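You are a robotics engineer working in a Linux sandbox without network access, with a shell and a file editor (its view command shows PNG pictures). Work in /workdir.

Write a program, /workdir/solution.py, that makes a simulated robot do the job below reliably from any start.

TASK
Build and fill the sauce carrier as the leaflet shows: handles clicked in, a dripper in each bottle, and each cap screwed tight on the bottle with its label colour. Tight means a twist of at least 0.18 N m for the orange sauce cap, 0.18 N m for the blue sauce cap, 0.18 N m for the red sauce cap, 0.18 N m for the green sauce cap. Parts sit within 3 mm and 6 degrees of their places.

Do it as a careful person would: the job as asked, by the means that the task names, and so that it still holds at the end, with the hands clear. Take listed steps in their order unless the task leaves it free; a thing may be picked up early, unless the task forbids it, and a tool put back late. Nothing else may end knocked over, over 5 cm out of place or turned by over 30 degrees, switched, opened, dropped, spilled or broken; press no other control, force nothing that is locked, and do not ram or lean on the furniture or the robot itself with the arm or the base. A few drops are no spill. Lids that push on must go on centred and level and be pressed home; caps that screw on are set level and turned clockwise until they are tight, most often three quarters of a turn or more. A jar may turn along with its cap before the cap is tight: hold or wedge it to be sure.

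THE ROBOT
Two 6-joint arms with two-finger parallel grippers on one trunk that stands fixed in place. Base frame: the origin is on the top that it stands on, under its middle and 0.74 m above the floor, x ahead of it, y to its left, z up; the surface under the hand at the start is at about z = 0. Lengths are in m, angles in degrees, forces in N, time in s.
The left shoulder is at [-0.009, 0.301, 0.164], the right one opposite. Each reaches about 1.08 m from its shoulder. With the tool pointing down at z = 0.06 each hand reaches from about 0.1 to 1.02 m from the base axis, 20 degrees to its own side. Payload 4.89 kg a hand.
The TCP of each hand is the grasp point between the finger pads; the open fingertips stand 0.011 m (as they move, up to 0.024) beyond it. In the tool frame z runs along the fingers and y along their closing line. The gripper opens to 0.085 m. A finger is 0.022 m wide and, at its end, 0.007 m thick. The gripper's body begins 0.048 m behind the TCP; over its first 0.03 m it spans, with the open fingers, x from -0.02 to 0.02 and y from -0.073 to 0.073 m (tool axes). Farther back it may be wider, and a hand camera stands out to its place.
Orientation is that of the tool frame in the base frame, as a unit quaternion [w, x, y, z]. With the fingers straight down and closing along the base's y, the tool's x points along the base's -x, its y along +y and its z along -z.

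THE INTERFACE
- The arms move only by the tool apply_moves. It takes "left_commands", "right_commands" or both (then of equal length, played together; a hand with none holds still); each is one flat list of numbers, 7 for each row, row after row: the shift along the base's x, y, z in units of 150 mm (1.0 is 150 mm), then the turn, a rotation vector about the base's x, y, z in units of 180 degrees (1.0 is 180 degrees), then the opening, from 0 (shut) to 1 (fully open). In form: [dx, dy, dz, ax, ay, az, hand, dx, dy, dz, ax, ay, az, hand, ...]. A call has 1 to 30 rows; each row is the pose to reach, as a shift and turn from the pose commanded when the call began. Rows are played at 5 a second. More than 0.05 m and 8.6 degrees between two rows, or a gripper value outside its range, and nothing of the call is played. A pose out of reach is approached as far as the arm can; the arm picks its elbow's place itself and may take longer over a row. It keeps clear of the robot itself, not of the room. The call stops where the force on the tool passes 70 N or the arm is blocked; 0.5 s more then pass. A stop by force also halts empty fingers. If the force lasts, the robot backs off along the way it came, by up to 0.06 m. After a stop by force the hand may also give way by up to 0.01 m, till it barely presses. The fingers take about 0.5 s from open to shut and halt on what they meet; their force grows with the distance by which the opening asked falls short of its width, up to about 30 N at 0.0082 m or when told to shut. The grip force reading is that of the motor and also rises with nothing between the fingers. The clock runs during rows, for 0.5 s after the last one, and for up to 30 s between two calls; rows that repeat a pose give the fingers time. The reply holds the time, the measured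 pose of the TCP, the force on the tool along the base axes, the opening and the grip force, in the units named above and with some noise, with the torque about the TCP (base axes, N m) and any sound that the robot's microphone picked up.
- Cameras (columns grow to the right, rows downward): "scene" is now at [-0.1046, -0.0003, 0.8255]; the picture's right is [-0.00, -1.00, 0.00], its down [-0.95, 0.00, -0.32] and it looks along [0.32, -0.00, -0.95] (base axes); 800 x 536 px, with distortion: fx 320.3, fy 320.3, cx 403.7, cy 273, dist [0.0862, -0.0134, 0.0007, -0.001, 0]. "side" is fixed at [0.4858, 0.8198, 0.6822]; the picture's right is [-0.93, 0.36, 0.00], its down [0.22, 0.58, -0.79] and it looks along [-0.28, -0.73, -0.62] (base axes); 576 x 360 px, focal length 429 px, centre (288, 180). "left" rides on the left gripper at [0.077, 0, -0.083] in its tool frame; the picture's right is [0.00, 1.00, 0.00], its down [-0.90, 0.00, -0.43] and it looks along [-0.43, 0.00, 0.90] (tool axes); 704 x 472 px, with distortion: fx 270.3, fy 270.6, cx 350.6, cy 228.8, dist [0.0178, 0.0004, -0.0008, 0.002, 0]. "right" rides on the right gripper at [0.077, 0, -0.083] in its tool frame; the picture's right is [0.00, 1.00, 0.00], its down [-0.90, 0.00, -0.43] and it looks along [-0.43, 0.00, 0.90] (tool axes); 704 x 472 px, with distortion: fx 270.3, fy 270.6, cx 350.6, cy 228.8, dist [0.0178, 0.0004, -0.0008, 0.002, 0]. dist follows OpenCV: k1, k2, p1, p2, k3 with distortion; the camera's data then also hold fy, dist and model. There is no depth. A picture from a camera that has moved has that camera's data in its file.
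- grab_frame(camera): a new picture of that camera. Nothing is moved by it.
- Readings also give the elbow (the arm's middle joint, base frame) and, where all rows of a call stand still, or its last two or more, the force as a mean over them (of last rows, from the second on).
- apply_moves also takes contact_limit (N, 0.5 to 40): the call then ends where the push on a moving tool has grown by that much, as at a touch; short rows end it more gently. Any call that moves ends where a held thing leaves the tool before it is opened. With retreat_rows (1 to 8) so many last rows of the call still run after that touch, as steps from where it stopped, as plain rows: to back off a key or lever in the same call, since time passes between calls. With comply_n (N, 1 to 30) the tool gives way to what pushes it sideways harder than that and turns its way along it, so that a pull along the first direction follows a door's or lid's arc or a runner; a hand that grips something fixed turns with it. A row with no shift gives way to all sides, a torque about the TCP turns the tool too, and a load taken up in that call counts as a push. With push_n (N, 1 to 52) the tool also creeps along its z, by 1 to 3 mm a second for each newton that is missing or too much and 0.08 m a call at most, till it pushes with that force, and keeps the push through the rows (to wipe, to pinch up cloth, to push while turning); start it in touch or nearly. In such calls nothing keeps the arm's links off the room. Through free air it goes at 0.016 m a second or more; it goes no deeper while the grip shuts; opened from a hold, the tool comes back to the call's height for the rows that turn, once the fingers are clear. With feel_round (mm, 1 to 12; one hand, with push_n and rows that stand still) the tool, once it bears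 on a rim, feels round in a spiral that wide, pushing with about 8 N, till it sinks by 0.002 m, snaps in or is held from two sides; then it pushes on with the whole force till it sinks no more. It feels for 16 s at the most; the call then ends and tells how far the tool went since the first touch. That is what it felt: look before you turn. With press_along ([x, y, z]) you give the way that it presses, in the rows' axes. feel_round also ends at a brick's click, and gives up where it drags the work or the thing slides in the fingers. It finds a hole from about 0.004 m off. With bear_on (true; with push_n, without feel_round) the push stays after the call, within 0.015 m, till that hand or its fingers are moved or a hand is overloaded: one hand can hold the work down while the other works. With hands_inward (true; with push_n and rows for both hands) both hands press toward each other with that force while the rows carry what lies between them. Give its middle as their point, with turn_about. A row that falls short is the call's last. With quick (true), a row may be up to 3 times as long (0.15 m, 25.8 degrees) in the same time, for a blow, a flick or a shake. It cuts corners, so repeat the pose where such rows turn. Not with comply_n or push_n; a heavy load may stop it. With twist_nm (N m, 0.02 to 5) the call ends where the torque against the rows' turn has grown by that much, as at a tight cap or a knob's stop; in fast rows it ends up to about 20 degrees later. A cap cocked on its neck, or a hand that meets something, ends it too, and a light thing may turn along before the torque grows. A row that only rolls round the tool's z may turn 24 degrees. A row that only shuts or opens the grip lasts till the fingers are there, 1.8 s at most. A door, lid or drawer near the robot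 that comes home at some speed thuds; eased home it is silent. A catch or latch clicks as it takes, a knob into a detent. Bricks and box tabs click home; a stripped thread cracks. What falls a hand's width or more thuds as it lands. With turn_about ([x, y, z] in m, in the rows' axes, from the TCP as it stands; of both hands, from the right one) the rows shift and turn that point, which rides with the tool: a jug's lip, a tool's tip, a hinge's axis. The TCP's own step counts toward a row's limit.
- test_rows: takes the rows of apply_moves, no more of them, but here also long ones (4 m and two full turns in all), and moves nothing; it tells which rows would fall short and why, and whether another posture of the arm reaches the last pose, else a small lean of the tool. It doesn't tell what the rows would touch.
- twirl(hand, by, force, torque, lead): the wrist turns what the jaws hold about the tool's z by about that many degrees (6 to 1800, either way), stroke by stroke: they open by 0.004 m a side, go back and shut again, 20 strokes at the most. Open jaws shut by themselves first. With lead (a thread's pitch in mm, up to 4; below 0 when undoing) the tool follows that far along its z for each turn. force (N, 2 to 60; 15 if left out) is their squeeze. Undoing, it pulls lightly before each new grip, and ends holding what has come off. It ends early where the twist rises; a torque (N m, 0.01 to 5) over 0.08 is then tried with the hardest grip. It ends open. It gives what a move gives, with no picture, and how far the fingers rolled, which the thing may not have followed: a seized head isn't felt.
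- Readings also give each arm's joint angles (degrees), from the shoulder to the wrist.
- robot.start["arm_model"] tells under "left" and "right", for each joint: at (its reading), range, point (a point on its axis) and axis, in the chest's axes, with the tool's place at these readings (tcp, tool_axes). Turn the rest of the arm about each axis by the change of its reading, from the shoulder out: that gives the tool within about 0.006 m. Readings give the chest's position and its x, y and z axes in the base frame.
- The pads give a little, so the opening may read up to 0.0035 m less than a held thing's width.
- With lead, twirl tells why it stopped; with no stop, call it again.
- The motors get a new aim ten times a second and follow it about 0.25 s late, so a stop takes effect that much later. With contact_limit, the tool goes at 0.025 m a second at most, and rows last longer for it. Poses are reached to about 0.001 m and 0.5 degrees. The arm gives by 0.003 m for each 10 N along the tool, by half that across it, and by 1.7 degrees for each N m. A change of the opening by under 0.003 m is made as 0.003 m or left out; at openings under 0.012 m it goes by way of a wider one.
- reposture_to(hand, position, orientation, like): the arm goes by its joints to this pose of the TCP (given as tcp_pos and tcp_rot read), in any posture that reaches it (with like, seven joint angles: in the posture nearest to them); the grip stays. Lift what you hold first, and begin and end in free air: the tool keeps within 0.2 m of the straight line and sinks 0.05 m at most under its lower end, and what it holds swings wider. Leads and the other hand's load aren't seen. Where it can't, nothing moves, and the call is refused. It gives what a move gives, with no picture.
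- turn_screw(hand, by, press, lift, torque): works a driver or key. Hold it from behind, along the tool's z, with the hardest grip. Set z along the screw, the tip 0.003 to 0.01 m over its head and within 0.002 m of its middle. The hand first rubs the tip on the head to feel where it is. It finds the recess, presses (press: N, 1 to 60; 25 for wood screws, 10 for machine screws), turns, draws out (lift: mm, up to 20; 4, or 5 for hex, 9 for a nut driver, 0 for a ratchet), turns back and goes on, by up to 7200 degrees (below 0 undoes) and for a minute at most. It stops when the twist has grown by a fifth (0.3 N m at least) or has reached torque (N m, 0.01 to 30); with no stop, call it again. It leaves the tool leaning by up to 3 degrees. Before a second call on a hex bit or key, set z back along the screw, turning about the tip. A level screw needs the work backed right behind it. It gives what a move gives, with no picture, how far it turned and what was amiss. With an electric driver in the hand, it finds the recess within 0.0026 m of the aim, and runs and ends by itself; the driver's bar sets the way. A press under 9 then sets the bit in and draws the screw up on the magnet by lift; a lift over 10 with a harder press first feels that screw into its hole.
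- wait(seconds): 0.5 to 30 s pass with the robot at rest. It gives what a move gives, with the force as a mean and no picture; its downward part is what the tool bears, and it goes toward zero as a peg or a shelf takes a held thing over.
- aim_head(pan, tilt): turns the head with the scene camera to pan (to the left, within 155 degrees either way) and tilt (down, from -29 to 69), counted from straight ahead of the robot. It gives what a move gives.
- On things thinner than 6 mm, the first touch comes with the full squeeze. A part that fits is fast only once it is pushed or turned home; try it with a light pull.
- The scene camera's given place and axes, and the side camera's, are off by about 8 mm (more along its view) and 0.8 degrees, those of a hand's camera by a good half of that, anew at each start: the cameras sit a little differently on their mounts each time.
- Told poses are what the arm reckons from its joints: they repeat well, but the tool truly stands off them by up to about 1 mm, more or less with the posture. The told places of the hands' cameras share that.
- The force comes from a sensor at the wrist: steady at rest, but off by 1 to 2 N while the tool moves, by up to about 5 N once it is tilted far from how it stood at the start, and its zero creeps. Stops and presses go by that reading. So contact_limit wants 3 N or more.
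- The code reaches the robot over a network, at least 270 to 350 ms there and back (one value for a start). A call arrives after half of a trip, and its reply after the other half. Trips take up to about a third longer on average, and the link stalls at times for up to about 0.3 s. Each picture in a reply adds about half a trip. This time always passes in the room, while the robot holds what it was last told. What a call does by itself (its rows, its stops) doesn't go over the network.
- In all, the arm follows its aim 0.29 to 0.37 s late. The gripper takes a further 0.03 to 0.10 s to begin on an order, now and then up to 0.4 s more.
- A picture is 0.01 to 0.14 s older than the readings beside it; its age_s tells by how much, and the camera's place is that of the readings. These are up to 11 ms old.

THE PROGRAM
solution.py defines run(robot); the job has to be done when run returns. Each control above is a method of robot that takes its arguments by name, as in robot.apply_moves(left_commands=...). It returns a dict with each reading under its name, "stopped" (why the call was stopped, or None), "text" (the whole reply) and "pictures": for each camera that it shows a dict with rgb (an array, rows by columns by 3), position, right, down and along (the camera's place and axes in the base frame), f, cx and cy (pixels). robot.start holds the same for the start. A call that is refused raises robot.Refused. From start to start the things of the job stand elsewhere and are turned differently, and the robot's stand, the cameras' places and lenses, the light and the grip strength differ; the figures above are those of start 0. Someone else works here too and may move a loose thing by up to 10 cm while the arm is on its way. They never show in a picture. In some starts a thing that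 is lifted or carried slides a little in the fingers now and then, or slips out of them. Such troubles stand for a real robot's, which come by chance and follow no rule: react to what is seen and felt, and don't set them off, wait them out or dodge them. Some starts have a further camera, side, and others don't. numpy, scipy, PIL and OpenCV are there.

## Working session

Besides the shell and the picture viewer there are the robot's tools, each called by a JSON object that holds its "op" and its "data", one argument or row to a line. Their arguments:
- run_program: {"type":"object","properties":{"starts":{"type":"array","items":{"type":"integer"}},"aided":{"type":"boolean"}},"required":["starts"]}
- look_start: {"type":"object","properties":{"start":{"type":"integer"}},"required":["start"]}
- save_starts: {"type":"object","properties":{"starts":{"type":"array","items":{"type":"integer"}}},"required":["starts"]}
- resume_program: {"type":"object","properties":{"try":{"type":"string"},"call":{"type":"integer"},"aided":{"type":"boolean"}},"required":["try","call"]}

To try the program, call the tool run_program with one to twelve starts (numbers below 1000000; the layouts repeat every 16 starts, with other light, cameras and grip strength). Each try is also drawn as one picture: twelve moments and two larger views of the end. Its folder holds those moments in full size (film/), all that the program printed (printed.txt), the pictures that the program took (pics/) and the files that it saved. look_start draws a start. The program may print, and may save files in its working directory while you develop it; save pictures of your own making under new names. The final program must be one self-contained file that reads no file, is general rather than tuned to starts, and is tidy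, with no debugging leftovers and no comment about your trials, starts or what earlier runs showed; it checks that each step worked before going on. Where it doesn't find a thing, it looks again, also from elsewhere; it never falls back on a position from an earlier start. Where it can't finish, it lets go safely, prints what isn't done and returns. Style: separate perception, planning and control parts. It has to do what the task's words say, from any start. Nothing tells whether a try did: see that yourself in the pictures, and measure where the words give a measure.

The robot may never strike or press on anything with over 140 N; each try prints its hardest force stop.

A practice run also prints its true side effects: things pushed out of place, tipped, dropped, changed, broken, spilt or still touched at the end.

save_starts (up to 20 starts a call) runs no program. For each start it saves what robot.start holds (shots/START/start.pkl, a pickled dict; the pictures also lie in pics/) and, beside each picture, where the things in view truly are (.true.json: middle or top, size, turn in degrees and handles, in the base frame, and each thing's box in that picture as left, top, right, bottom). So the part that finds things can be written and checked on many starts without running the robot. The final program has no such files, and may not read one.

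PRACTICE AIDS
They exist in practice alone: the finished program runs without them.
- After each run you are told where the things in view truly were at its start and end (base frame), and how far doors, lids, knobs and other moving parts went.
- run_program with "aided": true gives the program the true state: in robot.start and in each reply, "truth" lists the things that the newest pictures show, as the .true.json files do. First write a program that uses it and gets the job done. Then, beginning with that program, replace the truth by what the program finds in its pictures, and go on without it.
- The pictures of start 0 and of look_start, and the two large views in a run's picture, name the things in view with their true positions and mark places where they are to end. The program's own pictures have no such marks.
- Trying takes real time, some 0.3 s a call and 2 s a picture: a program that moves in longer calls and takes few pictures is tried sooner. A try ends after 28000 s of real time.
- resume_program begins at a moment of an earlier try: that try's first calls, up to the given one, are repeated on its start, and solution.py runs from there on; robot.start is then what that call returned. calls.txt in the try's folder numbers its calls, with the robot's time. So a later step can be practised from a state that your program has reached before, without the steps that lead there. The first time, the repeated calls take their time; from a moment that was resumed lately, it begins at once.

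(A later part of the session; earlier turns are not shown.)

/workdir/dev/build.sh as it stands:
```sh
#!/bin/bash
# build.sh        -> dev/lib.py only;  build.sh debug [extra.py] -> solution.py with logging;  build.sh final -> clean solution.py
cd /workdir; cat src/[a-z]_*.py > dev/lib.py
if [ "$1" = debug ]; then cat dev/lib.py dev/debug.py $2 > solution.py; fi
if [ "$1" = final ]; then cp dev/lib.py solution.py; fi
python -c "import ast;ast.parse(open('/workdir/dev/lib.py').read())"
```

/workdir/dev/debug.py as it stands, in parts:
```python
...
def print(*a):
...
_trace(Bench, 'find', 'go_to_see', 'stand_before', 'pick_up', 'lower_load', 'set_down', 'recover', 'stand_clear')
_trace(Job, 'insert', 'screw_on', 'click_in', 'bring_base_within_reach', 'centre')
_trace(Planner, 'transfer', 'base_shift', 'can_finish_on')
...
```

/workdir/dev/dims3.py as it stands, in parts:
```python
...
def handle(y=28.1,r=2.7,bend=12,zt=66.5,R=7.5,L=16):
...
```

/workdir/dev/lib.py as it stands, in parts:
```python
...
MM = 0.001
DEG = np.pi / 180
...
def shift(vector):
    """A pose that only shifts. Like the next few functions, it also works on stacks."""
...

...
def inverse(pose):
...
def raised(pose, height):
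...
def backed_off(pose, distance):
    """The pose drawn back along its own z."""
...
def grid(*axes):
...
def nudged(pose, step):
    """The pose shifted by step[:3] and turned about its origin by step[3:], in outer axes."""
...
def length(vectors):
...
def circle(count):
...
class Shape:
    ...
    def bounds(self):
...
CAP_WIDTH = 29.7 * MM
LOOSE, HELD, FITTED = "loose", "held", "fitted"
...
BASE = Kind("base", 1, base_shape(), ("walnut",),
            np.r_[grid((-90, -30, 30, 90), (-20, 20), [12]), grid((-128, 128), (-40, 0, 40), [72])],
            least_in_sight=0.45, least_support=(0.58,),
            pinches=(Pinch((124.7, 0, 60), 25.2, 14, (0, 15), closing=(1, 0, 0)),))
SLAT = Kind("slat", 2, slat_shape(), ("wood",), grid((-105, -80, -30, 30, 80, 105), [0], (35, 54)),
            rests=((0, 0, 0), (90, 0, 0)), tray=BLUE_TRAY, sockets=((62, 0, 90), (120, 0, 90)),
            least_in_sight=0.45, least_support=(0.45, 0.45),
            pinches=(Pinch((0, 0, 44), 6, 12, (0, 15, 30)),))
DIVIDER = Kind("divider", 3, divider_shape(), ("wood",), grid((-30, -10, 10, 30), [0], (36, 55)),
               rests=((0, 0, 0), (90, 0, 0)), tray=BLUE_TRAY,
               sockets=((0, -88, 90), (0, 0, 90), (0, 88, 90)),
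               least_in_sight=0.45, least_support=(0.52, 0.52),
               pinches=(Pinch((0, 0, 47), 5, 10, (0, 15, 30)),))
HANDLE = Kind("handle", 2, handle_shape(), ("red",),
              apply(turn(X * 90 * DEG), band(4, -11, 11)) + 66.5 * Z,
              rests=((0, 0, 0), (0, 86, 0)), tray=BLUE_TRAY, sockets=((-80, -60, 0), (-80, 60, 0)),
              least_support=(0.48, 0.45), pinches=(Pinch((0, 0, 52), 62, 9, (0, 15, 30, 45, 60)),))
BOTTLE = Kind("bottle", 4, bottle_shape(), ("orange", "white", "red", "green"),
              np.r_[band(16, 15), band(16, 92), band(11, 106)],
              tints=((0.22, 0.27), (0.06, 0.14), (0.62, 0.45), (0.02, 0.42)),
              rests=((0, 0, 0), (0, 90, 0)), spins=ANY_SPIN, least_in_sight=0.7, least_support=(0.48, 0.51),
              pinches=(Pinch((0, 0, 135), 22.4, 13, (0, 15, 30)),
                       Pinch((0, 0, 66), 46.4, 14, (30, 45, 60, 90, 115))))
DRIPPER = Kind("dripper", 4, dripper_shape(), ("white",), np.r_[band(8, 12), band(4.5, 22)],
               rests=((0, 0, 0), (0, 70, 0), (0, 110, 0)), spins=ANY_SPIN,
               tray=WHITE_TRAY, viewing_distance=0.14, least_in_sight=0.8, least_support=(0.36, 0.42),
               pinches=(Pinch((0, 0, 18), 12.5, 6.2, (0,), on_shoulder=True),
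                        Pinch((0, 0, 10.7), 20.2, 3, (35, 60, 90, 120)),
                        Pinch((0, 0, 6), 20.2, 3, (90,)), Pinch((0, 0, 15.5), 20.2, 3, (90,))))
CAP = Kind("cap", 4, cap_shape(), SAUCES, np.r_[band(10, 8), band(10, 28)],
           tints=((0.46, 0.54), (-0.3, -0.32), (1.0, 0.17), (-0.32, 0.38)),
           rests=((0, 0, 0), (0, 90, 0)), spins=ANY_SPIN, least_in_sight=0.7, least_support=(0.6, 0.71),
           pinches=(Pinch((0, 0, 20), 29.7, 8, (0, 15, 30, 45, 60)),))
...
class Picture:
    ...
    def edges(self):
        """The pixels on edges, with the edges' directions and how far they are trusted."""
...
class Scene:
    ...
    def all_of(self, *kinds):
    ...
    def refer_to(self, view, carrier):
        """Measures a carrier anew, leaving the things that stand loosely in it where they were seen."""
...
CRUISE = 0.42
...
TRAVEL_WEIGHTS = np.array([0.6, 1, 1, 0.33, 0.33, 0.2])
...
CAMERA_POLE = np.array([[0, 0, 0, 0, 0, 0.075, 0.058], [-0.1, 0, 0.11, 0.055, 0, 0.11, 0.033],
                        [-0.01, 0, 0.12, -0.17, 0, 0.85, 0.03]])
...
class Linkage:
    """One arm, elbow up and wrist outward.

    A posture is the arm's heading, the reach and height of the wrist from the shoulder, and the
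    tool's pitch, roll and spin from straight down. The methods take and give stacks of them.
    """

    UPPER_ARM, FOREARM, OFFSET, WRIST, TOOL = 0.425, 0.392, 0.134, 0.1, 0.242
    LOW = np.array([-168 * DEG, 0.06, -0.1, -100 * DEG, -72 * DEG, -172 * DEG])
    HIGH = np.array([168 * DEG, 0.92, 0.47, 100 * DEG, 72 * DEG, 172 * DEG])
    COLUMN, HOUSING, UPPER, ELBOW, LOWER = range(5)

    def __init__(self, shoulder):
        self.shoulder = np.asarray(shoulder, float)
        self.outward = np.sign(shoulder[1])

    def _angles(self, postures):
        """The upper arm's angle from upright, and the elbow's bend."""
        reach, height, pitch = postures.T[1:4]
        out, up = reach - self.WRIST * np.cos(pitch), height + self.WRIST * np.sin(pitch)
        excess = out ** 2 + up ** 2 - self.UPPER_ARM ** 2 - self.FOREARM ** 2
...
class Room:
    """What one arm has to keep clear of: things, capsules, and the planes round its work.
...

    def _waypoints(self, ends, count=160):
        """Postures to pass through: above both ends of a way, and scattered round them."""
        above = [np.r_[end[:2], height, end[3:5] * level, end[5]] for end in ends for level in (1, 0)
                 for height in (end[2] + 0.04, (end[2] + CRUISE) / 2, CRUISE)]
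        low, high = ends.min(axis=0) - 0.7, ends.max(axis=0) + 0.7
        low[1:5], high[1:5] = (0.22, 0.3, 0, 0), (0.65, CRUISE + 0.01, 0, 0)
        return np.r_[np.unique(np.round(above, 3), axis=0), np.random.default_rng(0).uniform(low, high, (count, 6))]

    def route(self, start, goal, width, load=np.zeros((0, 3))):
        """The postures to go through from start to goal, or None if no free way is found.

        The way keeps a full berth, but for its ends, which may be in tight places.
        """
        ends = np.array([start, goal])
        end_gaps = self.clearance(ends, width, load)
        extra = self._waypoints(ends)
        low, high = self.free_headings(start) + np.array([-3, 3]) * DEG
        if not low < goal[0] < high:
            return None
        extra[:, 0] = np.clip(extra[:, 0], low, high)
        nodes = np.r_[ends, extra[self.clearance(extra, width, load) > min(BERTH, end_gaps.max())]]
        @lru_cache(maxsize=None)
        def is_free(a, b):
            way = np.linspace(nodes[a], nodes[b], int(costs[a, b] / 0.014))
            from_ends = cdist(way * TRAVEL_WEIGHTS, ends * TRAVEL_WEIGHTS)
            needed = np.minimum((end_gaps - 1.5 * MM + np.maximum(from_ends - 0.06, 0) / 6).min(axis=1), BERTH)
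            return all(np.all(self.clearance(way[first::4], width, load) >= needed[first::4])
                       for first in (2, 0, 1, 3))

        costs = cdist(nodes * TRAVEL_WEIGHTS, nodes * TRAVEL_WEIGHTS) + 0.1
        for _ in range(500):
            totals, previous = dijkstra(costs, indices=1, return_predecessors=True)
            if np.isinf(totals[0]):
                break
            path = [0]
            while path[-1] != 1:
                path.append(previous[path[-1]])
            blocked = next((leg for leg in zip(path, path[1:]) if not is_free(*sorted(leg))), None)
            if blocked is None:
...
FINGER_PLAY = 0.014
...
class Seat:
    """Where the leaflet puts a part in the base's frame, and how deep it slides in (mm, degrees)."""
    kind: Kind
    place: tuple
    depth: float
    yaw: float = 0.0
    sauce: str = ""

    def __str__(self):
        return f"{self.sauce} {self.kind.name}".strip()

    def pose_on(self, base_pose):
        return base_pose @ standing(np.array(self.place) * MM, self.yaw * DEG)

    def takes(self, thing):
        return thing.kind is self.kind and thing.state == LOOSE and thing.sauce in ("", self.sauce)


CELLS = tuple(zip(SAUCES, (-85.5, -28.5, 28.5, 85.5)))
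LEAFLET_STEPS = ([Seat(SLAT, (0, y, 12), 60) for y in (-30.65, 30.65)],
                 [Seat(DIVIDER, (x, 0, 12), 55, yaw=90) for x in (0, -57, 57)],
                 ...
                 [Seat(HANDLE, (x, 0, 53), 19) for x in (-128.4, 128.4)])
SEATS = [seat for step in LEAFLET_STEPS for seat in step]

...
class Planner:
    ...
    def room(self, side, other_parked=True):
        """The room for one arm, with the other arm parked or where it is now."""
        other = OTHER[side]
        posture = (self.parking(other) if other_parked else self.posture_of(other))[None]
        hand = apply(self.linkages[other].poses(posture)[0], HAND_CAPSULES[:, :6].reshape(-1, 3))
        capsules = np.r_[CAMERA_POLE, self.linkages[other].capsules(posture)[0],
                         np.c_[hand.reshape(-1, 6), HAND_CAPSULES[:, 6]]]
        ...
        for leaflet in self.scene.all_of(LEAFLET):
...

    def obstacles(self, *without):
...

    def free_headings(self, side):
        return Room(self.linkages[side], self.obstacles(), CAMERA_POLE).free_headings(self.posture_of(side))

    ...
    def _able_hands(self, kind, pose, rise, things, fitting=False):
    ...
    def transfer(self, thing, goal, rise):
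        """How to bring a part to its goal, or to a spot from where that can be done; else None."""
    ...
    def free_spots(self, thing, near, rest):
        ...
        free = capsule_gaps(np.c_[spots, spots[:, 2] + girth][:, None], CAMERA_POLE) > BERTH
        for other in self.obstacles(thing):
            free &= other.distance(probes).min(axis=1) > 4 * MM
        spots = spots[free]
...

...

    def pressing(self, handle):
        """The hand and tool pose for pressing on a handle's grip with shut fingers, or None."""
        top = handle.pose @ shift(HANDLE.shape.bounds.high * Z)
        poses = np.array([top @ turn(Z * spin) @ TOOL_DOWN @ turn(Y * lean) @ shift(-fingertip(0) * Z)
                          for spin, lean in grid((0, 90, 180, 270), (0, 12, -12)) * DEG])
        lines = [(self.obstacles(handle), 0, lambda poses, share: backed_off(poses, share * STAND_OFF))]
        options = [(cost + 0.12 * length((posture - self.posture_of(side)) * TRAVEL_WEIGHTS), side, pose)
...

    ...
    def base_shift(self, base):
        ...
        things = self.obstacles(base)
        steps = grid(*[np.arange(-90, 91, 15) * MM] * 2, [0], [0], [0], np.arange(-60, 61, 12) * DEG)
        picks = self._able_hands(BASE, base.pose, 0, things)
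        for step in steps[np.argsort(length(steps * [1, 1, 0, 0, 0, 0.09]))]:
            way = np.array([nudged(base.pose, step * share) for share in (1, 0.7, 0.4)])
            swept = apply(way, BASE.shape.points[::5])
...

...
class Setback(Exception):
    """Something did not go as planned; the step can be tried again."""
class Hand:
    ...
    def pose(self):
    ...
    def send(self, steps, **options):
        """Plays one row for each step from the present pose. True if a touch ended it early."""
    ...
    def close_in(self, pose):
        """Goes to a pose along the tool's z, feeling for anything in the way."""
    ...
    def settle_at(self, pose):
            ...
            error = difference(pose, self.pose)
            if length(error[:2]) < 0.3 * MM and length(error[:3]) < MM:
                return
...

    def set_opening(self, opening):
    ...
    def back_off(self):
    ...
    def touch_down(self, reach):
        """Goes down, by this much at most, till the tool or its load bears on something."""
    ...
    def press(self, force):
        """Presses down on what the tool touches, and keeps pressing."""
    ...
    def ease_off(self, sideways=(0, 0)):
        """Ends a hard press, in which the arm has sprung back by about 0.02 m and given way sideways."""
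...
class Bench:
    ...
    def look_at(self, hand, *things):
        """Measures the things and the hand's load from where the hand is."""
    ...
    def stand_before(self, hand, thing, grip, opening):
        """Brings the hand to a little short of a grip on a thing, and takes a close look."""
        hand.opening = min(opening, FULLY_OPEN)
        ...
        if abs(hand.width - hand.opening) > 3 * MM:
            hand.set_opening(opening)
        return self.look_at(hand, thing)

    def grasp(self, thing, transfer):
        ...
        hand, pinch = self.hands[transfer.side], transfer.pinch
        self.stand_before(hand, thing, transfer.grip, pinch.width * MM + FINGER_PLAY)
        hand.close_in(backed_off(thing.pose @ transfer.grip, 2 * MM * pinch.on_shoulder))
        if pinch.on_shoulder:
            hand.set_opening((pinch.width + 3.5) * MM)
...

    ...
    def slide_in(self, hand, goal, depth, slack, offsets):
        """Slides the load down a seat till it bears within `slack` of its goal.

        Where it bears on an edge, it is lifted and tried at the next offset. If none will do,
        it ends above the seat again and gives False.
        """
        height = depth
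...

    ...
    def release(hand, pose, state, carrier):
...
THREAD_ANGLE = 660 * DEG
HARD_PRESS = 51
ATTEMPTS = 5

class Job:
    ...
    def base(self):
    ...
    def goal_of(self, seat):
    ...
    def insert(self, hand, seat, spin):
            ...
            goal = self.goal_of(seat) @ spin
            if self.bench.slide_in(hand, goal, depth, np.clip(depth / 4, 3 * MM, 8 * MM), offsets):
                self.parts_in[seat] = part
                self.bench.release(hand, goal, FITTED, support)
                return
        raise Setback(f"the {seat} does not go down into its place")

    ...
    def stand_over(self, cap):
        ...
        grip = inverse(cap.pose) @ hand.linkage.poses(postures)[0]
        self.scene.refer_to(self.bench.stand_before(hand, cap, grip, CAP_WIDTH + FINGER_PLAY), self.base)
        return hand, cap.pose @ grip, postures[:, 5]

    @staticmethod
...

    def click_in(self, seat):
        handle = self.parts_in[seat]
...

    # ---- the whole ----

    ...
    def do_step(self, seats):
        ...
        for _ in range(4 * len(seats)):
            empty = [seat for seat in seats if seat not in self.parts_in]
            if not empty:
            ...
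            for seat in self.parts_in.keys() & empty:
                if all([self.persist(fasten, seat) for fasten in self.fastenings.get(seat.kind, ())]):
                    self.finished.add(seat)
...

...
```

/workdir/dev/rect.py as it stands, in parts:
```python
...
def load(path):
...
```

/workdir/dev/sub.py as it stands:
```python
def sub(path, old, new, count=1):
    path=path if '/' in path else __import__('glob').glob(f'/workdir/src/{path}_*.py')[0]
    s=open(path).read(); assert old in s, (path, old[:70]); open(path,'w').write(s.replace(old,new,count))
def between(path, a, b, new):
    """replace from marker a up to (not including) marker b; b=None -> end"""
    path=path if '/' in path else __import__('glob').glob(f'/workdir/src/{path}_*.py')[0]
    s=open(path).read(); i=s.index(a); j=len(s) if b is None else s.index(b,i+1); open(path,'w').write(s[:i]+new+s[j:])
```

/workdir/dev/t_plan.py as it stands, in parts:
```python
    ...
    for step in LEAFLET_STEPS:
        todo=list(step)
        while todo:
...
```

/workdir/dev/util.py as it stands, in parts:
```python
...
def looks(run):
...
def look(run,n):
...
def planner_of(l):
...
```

```bash
cd /workdir/dev; cat > /tmp/e.py <<'E'
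import sys; sys.path.insert(0,'/workdir/dev')
from sub import *
# pole berth
sub('g','''        capsules = np.r_[CAMERA_POLE, self.linkages[other].capsules(posture)[0],''','''        slim_pole = CAMERA_POLE - np.r_[np.zeros(6), Room.robot_berth / 2]
        capsules = np.r_[slim_pole, self.linkages[other].capsules(posture)[0],''')
# tall parts out of the housings' sweep
sub('f','''    COLUMN, HOUSING, UPPER, ELBOW, LOWER = range(5)
''','''    COLUMN, HOUSING, UPPER, ELBOW, LOWER = range(5)
    HOUSING_SWEEP = 0.225
''')
sub('g','''        for other in self.obstacles(thing):
            free &=''','''        if thing.kind is BOTTLE:
            free &= self.from_shoulders(spots) > Linkage.HOUSING_SWEEP + 0.035
        for other in self.obstacles(thing):
            free &=''')
sub('g','''    def free_headings(self, side):''','''    def from_shoulders(self, points):
        return np.min([length(points[..., :2] - linkage.shoulder[:2]) for linkage in self.linkages.values()], axis=0)

    def in_order(self, seats, base):
        """The seats, with those last whose parts would stand in the way of a shoulder's housing."""
        return sorted(seats, key=lambda seat: self.from_shoulders(seat.pose_on(base.pose)[:3, 3])
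                      < Linkage.HOUSING_SWEEP + 0.035)

    def free_headings(self, side):''')
# slack
sub('g','''    """Where the leaflet puts a part in the base's frame, and how deep it slides in (mm, degrees)."""
    kind: Kind
    place: tuple
    depth: float
''','''    """Where the leaflet puts a part in the base's frame (mm, degrees).

    The part slides in by `depth`. Once it is within `slack` of its place, it is past all edges.
    """
    kind: Kind
    place: tuple
    depth: float
    slack: float
''')
between('g','LEAFLET_STEPS = (','SEATS = [','''LEAFLET_STEPS = ([Seat(SLAT, (0, y, 12), 60, 35) for y in (-30.65, 30.65)],
                 [Seat(DIVIDER, (x, 0, 12), 55, 17, yaw=90) for x in (0, -57, 57)],
                 [Seat(BOTTLE, (x, 0, 12), 60, 20, sauce=sauce) for sauce, x in CELLS],
                 [Seat(DRIPPER, (x, 0, 145), 9, 3, sauce=sauce) for sauce, x in CELLS],
                 [Seat(CAP, (x, 0, 146), 21, 5, sauce=sauce) for sauce, x in CELLS],
                 [Seat(HANDLE, (x, 0, 53), 19, 8) for x in (-128.4, 128.4)])
''')
sub('g','''    def pressing(self, handle):
        """The hand and tool pose for pressing on a handle's grip with shut fingers, or None."""
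        top = handle.pose @ shift(HANDLE.shape.bounds.high * Z)''','''    def pressing(self, part):
        """The hand and tool pose for pressing on a part's top with shut fingers, or None."""
        top = part.pose @ shift(part.kind.shape.bounds.high * Z)''')
sub('g','self.obstacles(handle), 0,','self.obstacles(part), 0,')
between('g','        steps = grid(*[np.arange(-90, 91, 15)','            way = np.array([nudged(base.pose','''        offsets = np.vstack([0 * Z] + [circle(12) * radius * MM for radius in (15, 30, 46, 70, 95)])
        steps = np.array([np.r_[offset, angle * DEG * Z] for offset in offsets for angle in range(-56, 57, 14)])
        picks = self._able_hands(BASE, base.pose, 0, things)
        for step in steps[np.argsort((length(steps[:, :3]) / 0.05) ** 4 + (steps[:, 5] / (30 * DEG)) ** 4)]:
''')
# low ways
between('f','    def _waypoints(','    def route(','''    def _waypoints(self, ends, count=200):
        """Postures to pass through: above both ends of a way, and scattered round them."""
        above = [np.r_[end[:2], height, end[3:5] * level, end[5]] for end in ends for level in (1, 0)
                 for height in np.arange(CRUISE, min(end[2] + 0.01, CRUISE - 0.01), -0.035)]
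        low, high = ends.min(axis=0) - 0.7, ends.max(axis=0) + 0.7
        low[1:5], high[1:5] = (0.22, 0.24, 0, 0), (0.65, CRUISE + 0.01, 0, 0)
        return np.r_[np.unique(np.round(above, 3), axis=0), np.random.default_rng(0).uniform(low, high, (count, 6))]

''')
sub('f','''        The way keeps a full berth, but for its ends, which may be in tight places.
''','''        The way keeps a full berth, but for its ends, which may be in tight places. A load is carried low.
''')
sub('f','''            way = np.linspace(nodes[a], nodes[b], int(costs[a, b] / 0.014))''','''            way = np.linspace(nodes[a], nodes[b], int(lengths[a, b] / 0.014))''')
sub('f','''        costs = cdist(nodes * TRAVEL_WEIGHTS, nodes * TRAVEL_WEIGHTS) + 0.1
''','''        lengths = cdist(nodes * TRAVEL_WEIGHTS, nodes * TRAVEL_WEIGHTS) + 0.1
        costs = lengths * np.exp(2 * bool(len(load)) * np.add.outer(nodes[:, 2], nodes[:, 2]))
''')
sub('h','''            if length(error[:2]) < 0.3 * MM and length(error[:3]) < MM:''','''            if length(error[:2]) < 0.3 * MM and length(error[:3]) < MM and abs(error[5]) < 0.2 * DEG:''')
sub('/workdir/dev/t_plan.py','todo=list(step)','todo=P.in_order(step,base)')
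E
python /tmp/e.py; ./build.sh; export OMP_NUM_THREADS=1 OPENBLAS_NUM_THREADS=1; (python t_plan.py 6 9 0 2 > /tmp/p1 2>&1 & python t_plan.py 12 15 8 4 > /tmp/p2 2>&1; wait); cat /tmp/p1 /tmp/p2
```

```text
start 6 can finish False 0.4 ('left', array([ 21.21,  21.21,   0.  ,   0.  ,   0.  , -42.  ])) 84.2
   sl:L(12) sl:L(12) di:L(12) di:L(12) di:L(12) obo:L(12) bbo:L(12) rbo:L(14) gbo:L(12) odr:L(22) bdr:L(12) rdr:L(12) gdr:L35>RELAY[0.3  0.33](11) gdr:L(12) oca:L(12) bca:L15(12) rca:L(12) gca:L(12) ha:L(12) ha:L(22) 120
start 9 can finish False 0.4 ('left', array([ 28.98,   7.76,   0.  ,   0.  ,   0.  , -14.  ])) 27.7
   sl:L(12) sl:L(12) di:L(12) di:L(12) di:L(12) bbo:L(11) rbo:L(12) gbo:L(12) obo:L(12) bdr:L(12) rdr:L(12) gdr:L(12) odr:R>RELAY[0.3  0.33](21) odr:L(22) bca:L(12) rca:L(12) gca:L(12) oca:L(12) ha:L(12) ha:L(23) 60
start 0 can finish False 0.7 ('left', array([  0.,   0.,   0.,   0.,   0., -14.])) 17.5
   sl:L(12) sl:L(12) di:L(12) di:L(12) di:L(12) obo:R(12) bbo:R(12) rbo:R60>RELAY[ 0.1  -0.12](32) rbo:R(22) gbo:R(12) odr:R(12) bdr:R(22) rdr:R(22) gdr:R(12) oca:R(12) bca:L(22) rca:L(22) gca:L(12) ha:R(22) ha:R(12) 55
start 2 can finish True 3.1 
   sl:L(22) sl:L(12) di:L(12) di:L(12) di:L(12) obo:L(12) bbo:L(12) rbo:L90>RELAY[0.08 0.08](22) rbo:L30(23) gbo:L(12) odr:L(12) bdr:L(22) rdr:R>RELAY[0.3  0.38](21) rdr:L(22) gdr:L35>RELAY[0.3  0.38](21) gdr:L(12) oca:L(12) bca:L(12) rca:L(12) gca:L15(22) ha:L(21) ha:L(13) 83
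start 12 can finish False 0.7 ('left', array([ -3.88, -14.49,   0.  ,   0.  ,   0.  ,  14.  ])) 16.3
   sl:L(11) sl:L(12) di:L(12) di:L(12) di:L(12) obo:L(12) bbo:L(12) rbo:L(11) gbo:L(13) odr:L(12) bdr:L(12) rdr:L(12) gdr:L(12) oca:L(12) bca:L15(12) rca:L(22) gca:L(22) ha:L(11) ha:L(12) 50
start 15 can finish False 0.5 ('left', array([ 11.91, -44.43,   0.  ,   0.  ,   0.  ,  14.  ])) 50.6
   sl:L(12) sl:L(11) di:L(12) di:L(12) di:L(12) obo:L(12) bbo:L(12) rbo:L(11) gbo:L(12) odr:L(12) bdr:L(12) rdr:L(12) gdr:L(12) oca:L(12) bca:L(12) rca:L(12) gca:L(12) ha:L(12) ha:L15(23) 82
start 8 can finish True 3.8 
   sl:L(12) sl:L(12) di:L(12) di:L(12) di:L(12) obo:L(12) bbo:L(11) rbo:L(12) gbo:L(12) odr:L(12) bdr:L(12) rdr:L(12) gdr:L(22) oca:L(12) bca:L30(22) rca:L(12) gca:L(12) ha:L(21) ha:L15(14) 38
start 4 can finish False 1.0 ('left', array([ 14.49,  -3.88,   0.  ,   0.  ,   0.  , -14.  ])) 35.4
   sl:L(12) sl:L(12) di:L(12) di:L(12) di:L(12) obo:R(12) bbo:R(12) rbo:R60>RELAY[ 0.25 -0.12](22) rbo:R(22) gbo:R(13) odr:R(22) bdr:R(12) rdr:R(12) !!NO PLAN ['green dripper'] oca:R(12) bca:L30(22) rca:L(22) gca:L(12) ha:R(22) ha:R(22) 71
```

View /workdir/runs/017_start9/film.png

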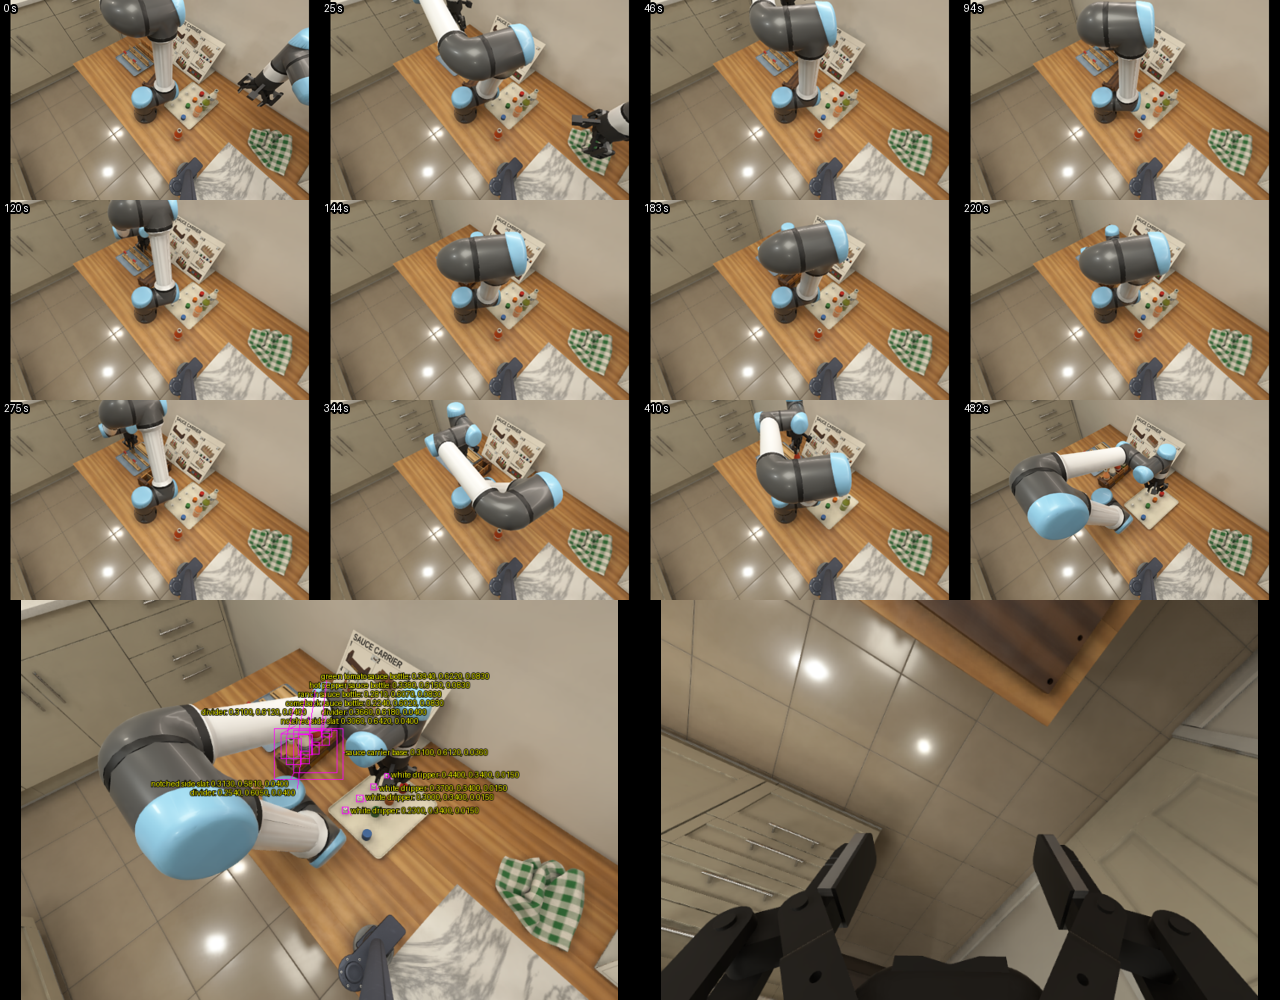

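```bash
cd /workdir; grep -n "dripper" runs/017_start4/log.txt | grep -v "mv " | grep "up0\|up-0" | head -3 | cut -c1-600; python - <<'E'
import json
t=json.load(open('/workdir/shots/4/pics/000_scene.true.json')); t=t if isinstance(t,list) else t['things']
for x in t:
    if 'dripper' in x['name']: print(x)
E
sed -n 70,120p dev/util.py
```

```text
916:264 606   update cpu1.9 +< dripper [ 390.  -189.8   17.2] y-90.3 up-0.31 loose>s0.52 true-est[-0.1  0.4  0.2] yaw63.0 tilt109
917:264 606   closeup True < dripper [ 300.8 -176.1    4. ] y0.0 up1.00 loose> moved[-0. -0.  0.] sup0.58 true-est[0.2 0.1 0. ] yaw-125.0 tilt0 cpu0.1
930:276 625   inhand dripper [-0.51 -0.    0.09  0.   -1.21  0.  ] sup0.58 true-est[ 0.1 -0.3  0.4] yaw-125.0 tilt0
{'name': 'white dripper', 'centre': [0.39, -0.179, 0.014], 'size': [0.02, 0.02, 0.022], 'yaw': 53.0, 'tilt': 108, 'foot_top_z': [-0.001, 0.029], 'box': [476, 257, 483, 264]}
{'name': 'white dripper', 'centre': [0.301, -0.176, 0.015], 'size': [0.02, 0.02, 0.022], 'yaw': -125.0, 'tilt': 0, 'foot_top_z': [0.004, 0.026], 'box': [476, 284, 483, 291]}
{'name': 'white dripper', 'centre': [0.25, -0.21, 0.015], 'size': [0.02, 0.02, 0.022], 'yaw': -90.0, 'tilt': 0, 'foot_top_z': [0.004, 0.026], 'box': [489, 301, 497, 308]}
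{'name': 'white dripper', 'centre': [0.18, -0.21, 0.015], 'size': [0.02, 0.02, 0.022], 'yaw': -90.0, 'tilt': 0, 'foot_top_z': [0.004, 0.026], 'box': [491, 326, 499, 333]}

def looks(run):
    out=[]; f=open(f'/workdir/runs/{run}/looks.pkl','rb')
    while True:
        try: out.append(pickle.load(f))
        except EOFError: break
    files=sorted(glob.glob(f'/workdir/runs/{run}/pics/*.json'))
    metas=[(x,json.load(open(x))) for x in files]
    for l in out:
        c=[x for x,m in metas if l['side'] in x.split('/')[-1] and np.allclose(m['position'],l['frame']['position'],atol=1e-6) and np.allclose(m['along'],l['frame']['along'],atol=1e-6)]
        l['file']=c[0][:-4]+'png' if c else None
    return out
KN={k.name:k for k in KINDS+(LEAFLET,)}
def things_of(l):
    T=[Thing(**{**t,'kind':KN[t['kind']]}) for t in l['things']]
    for t in T: t.carrier=None if t.carrier is None else T[t.carrier]
    return T
def view_of(l):
    fr=dict(l['frame']); fr['rgb']=np.array(Image.open(l['file']).convert('RGB')); h=l['hands'][l['side']]
    screens=[(shape_of(CAMERA_POLE),np.eye(4))]
    for side,a in l['hands'].items():
        L=Linkage(a['shoulder']); c=L.capsules(L.postures(a['pose'][None]))[0]
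        screens+=[(shape_of(c[:3] if side==l['side'] else c),np.eye(4)),(hand_shape(a['width']),a['pose'])]
    return View(Picture(fr),h['pose']@h['mount'],tuple(screens))
def save(name,*ims,cols=None):
    h=max(i.shape[0] for i in ims); w=max(i.shape[1] for i in ims); cols=cols or len(ims); rows=(len(ims)+cols-1)//cols
    W=np.zeros((h*rows,w*cols,3),np.uint8)
    for k,i in enumerate(ims): W[k//cols*h:k//cols*h+i.shape[0],k%cols*w:k%cols*w+i.shape[1]]=i
    Image.fromarray(W).save(f'/workdir/pics/{name}.png')
_LC={}
def look(run,n):
    if run not in _LC: _LC[run]=looks(run)
    return next(l for l in _LC[run] if l['n']==n)
def planner_of(l):
    sc=Scene(); sc.things=things_of(l); L={a:Linkage(h['shoulder']) for a,h in l['hands'].items()}
    post={a:L[a].postures(h['pose'][None])[0] for a,h in l['hands'].items()}
    P=Planner(sc,L,lambda a:post[a]); P.post=post; return sc,P
```

```bash
cd /workdir/dev; cat > /tmp/e.py <<'E'
import sys; sys.path.insert(0,'/workdir/dev')
from sub import *
sub('i','''        Where it bears on an edge, it is lifted and tried at the next offset. If none will do,
        it ends above the seat again and gives False.
''','''        Where it bears on an edge, it is lifted and tried at the next offset. If none will do,
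        it ends above the seat again and gives False.
''')
sub('i','''            if self.bench.slide_in(hand, goal, depth, np.clip(depth / 4, 3 * MM, 8 * MM), offsets):
                self.parts_in[seat] = part
                self.bench.release(hand, goal, FITTED, support)
                return
''','''            if self.bench.slide_in(hand, goal, depth, seat.slack * MM, offsets):
                self.parts_in[seat] = part
                excess = part.pose[2, 3] - goal[2, 3]
                high = excess > SEATED and seat.kind not in self.fastenings
                self.bench.release(hand, raised(goal, excess * high), FITTED, support)
                return
''')
between('i','    def click_in(self, seat):','    # ---- the whole ----','''    def touch_top(self, part, reach, look):
        """Sets shut fingertips on a part's top. Gives the hand, and how far below its mark that top is."""
        plan = self.planner.pressing(part)
        if plan is None:
            raise Setback(f"no hand can press the {part.kind.name}")
        hand, grip = self.hands[plan[0]], inverse(part.pose) @ plan[1]
        self.bench.stand_before(hand, part, grip, 0)
        if look:
            self.bench.look_at(hand, part)
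        hand.close_in(raised(part.pose @ grip, 0.01))
        if not hand.touch_down(0.016 + reach):
            raise Setback(f"the fingers met no {part.kind.name}")
        return hand, (part.pose @ grip)[2, 3] - hand.height

    def press_home(self, seat):
        """Makes sure of a part that seemed to stop short of its place."""
        part, height = self.parts_in[seat], self.goal_of(seat)[2, 3]
        while part.pose[2, 3] > height + SEATED:
            hand, sunk = self.touch_top(part, part.pose[2, 3] - height, look=False)
            touch_height = hand.height
            if part.pose[2, 3] - sunk > height + SEATED:
                hand.send(np.zeros((8, 6)), push_n=LIGHT_PRESS, press_along=[0, 0, -1])
                sunk += touch_height - hand.height
            hand.back_off()
            if sunk < MM:
                raise Setback(f"the {seat} sticks short of its place")
            part.pose = raised(part.pose, -sunk)
        part.pose[2, 3] = height

    def click_in(self, seat):
        hand, _ = self.touch_top(self.parts_in[seat], 0, look=True)
        hand.press(HARD_PRESS)
        hand.ease_off()
        hand.back_off()
        if sum(hand.snaps_heard for hand in self.hands.values()) < sum(s.kind is HANDLE for s in self.parts_in):
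            raise Setback("the handle did not click")

''')
sub('i','''        """Brings the hand to a little short of a grip on a thing, and takes a close look."""''','''        """Brings the hand to a little short of a grip on a thing, from where it can take a close look."""''')
sub('i','''            hand.set_opening(opening)
        return self.look_at(hand, thing)
''','''            hand.set_opening(opening)
''')
sub('i','''pinch.width * MM + FINGER_PLAY)
        hand.close_in(backed_off(thing''','''pinch.width * MM + FINGER_PLAY)
        self.look_at(hand, thing)
        hand.close_in(backed_off(thing''')
sub('i','''        self.scene.refer_to(self.bench.stand_before(hand, cap, grip, CAP_WIDTH + FINGER_PLAY), self.base)
''','''        self.bench.stand_before(hand, cap, grip, CAP_WIDTH + FINGER_PLAY)
        self.scene.refer_to(self.bench.look_at(hand, cap), self.base)
''')
sub('i','HARD_PRESS = 51\n','LIGHT_PRESS, HARD_PRESS = 15, 51\nSEATED = 2.5 * MM\n')
sub('i','''            empty = [seat for seat in seats if seat not in self.parts_in]''','''            empty = [seat for seat in self.planner.in_order(seats, self.base) if seat not in self.parts_in]''')
sub('i','self.fastenings.get(seat.kind, ())','self.fastenings.get(seat.kind, [self.press_home])')
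sub('/workdir/dev/debug.py',"'click_in',","'click_in', 'press_home',")
E
python /tmp/e.py; ./build.sh debug; cat > /tmp/t4.py <<'E'
import sys; sys.path.insert(0,'/workdir/dev')
from util import *
l=looks('017_start4')[-1]; sc,P=planner_of(l)
d=[t for t in sc.all_of(DRIPPER) if t.state==LOOSE][0]; print(d.pose)
seat=[s for s in SEATS if s.kind is DRIPPER][-1]; t0=time.time()
tr=P.transfer(d,seat.pose_on(sc.all_of(BASE)[0].pose),.031); print(tr and (tr.side,tr.pinch,tr.goal,tr.cost),time.time()-t0)
E
python /tmp/t4.py; python stats.py 017 | tail -30 | cut -c1-200
```

```text
[[-0.   -1.    0.01  0.39]
 [-0.31  0.01  0.95 -0.19]
 [-0.95  0.   -0.31  0.02]
 [ 0.    0.    0.    1.  ]]
('right', Pinch(point=(0, 0, 6), width=20.2, bite=3, leans=(90,), closing=(0, 1, 0), on_shoulder=False), array([[ 0.34,  0.  ,  0.94,  0.29],
       [ 0.  ,  1.  ,  0.  , -0.12],
       [-0.94,  0.  ,  0.34,  0.01],
       [ 0.  ,  0.  ,  0.  ,  1.  ]]), np.float64(1.8618913495034146)) 21.26589298248291
start0  sl sl di di di bo bo SET !209 !237 !237 !237 !237 !237 !237 !237 !296 !329 !329 !329 !329 !329 !329 !329 !388 !390 t 1109
start2  sl !58 sl di di di bo bo bo !186 !186 !186 !186 !186 !188 t 458
start4  sl sl di di di bo bo SET(-4) bo bo dr dr dr !330 !330 !330 !330 !330 !334 t 733
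start5  sl sl(53)(29)(30)(29)(29) di(9)(10)(9)(10)(9)(40)(40)(40)(40)(40)(40)(40)(40)(40)(40)(40)(40)(40)(40)(41)(40) !215 SET !220 SET !222 SET(36)(37)(34)(34)(34)(34)(34) !260 SET(14)(14)(14)(14)(14
start6  !84 !137 !198 !198 !244 !249 !309 !311 t 1268
start9  sl sl di di di bo bo bo bo !218 !218 !218 !218 !218 !218 !218 !218 t 481
start11  sl !53 SET sl sl di di di bo bo bo bo dr dr dr dr ca SCR CEN ca(-2) SCR CEN ca SCR CEN ca SCR CEN ha CLI ha CLI !671 t 1454
start15  sl(28)(27)(24) sl di di di bo(2) bo bo bo dr dr dr dr ca(-2) SCR CEN ca(-2) SCR CEN ca(9)(-2) SCR CEN ca(-5) SCR CEN ha CLI !606 !606 !606 !606 !606 !608 t 1368
```

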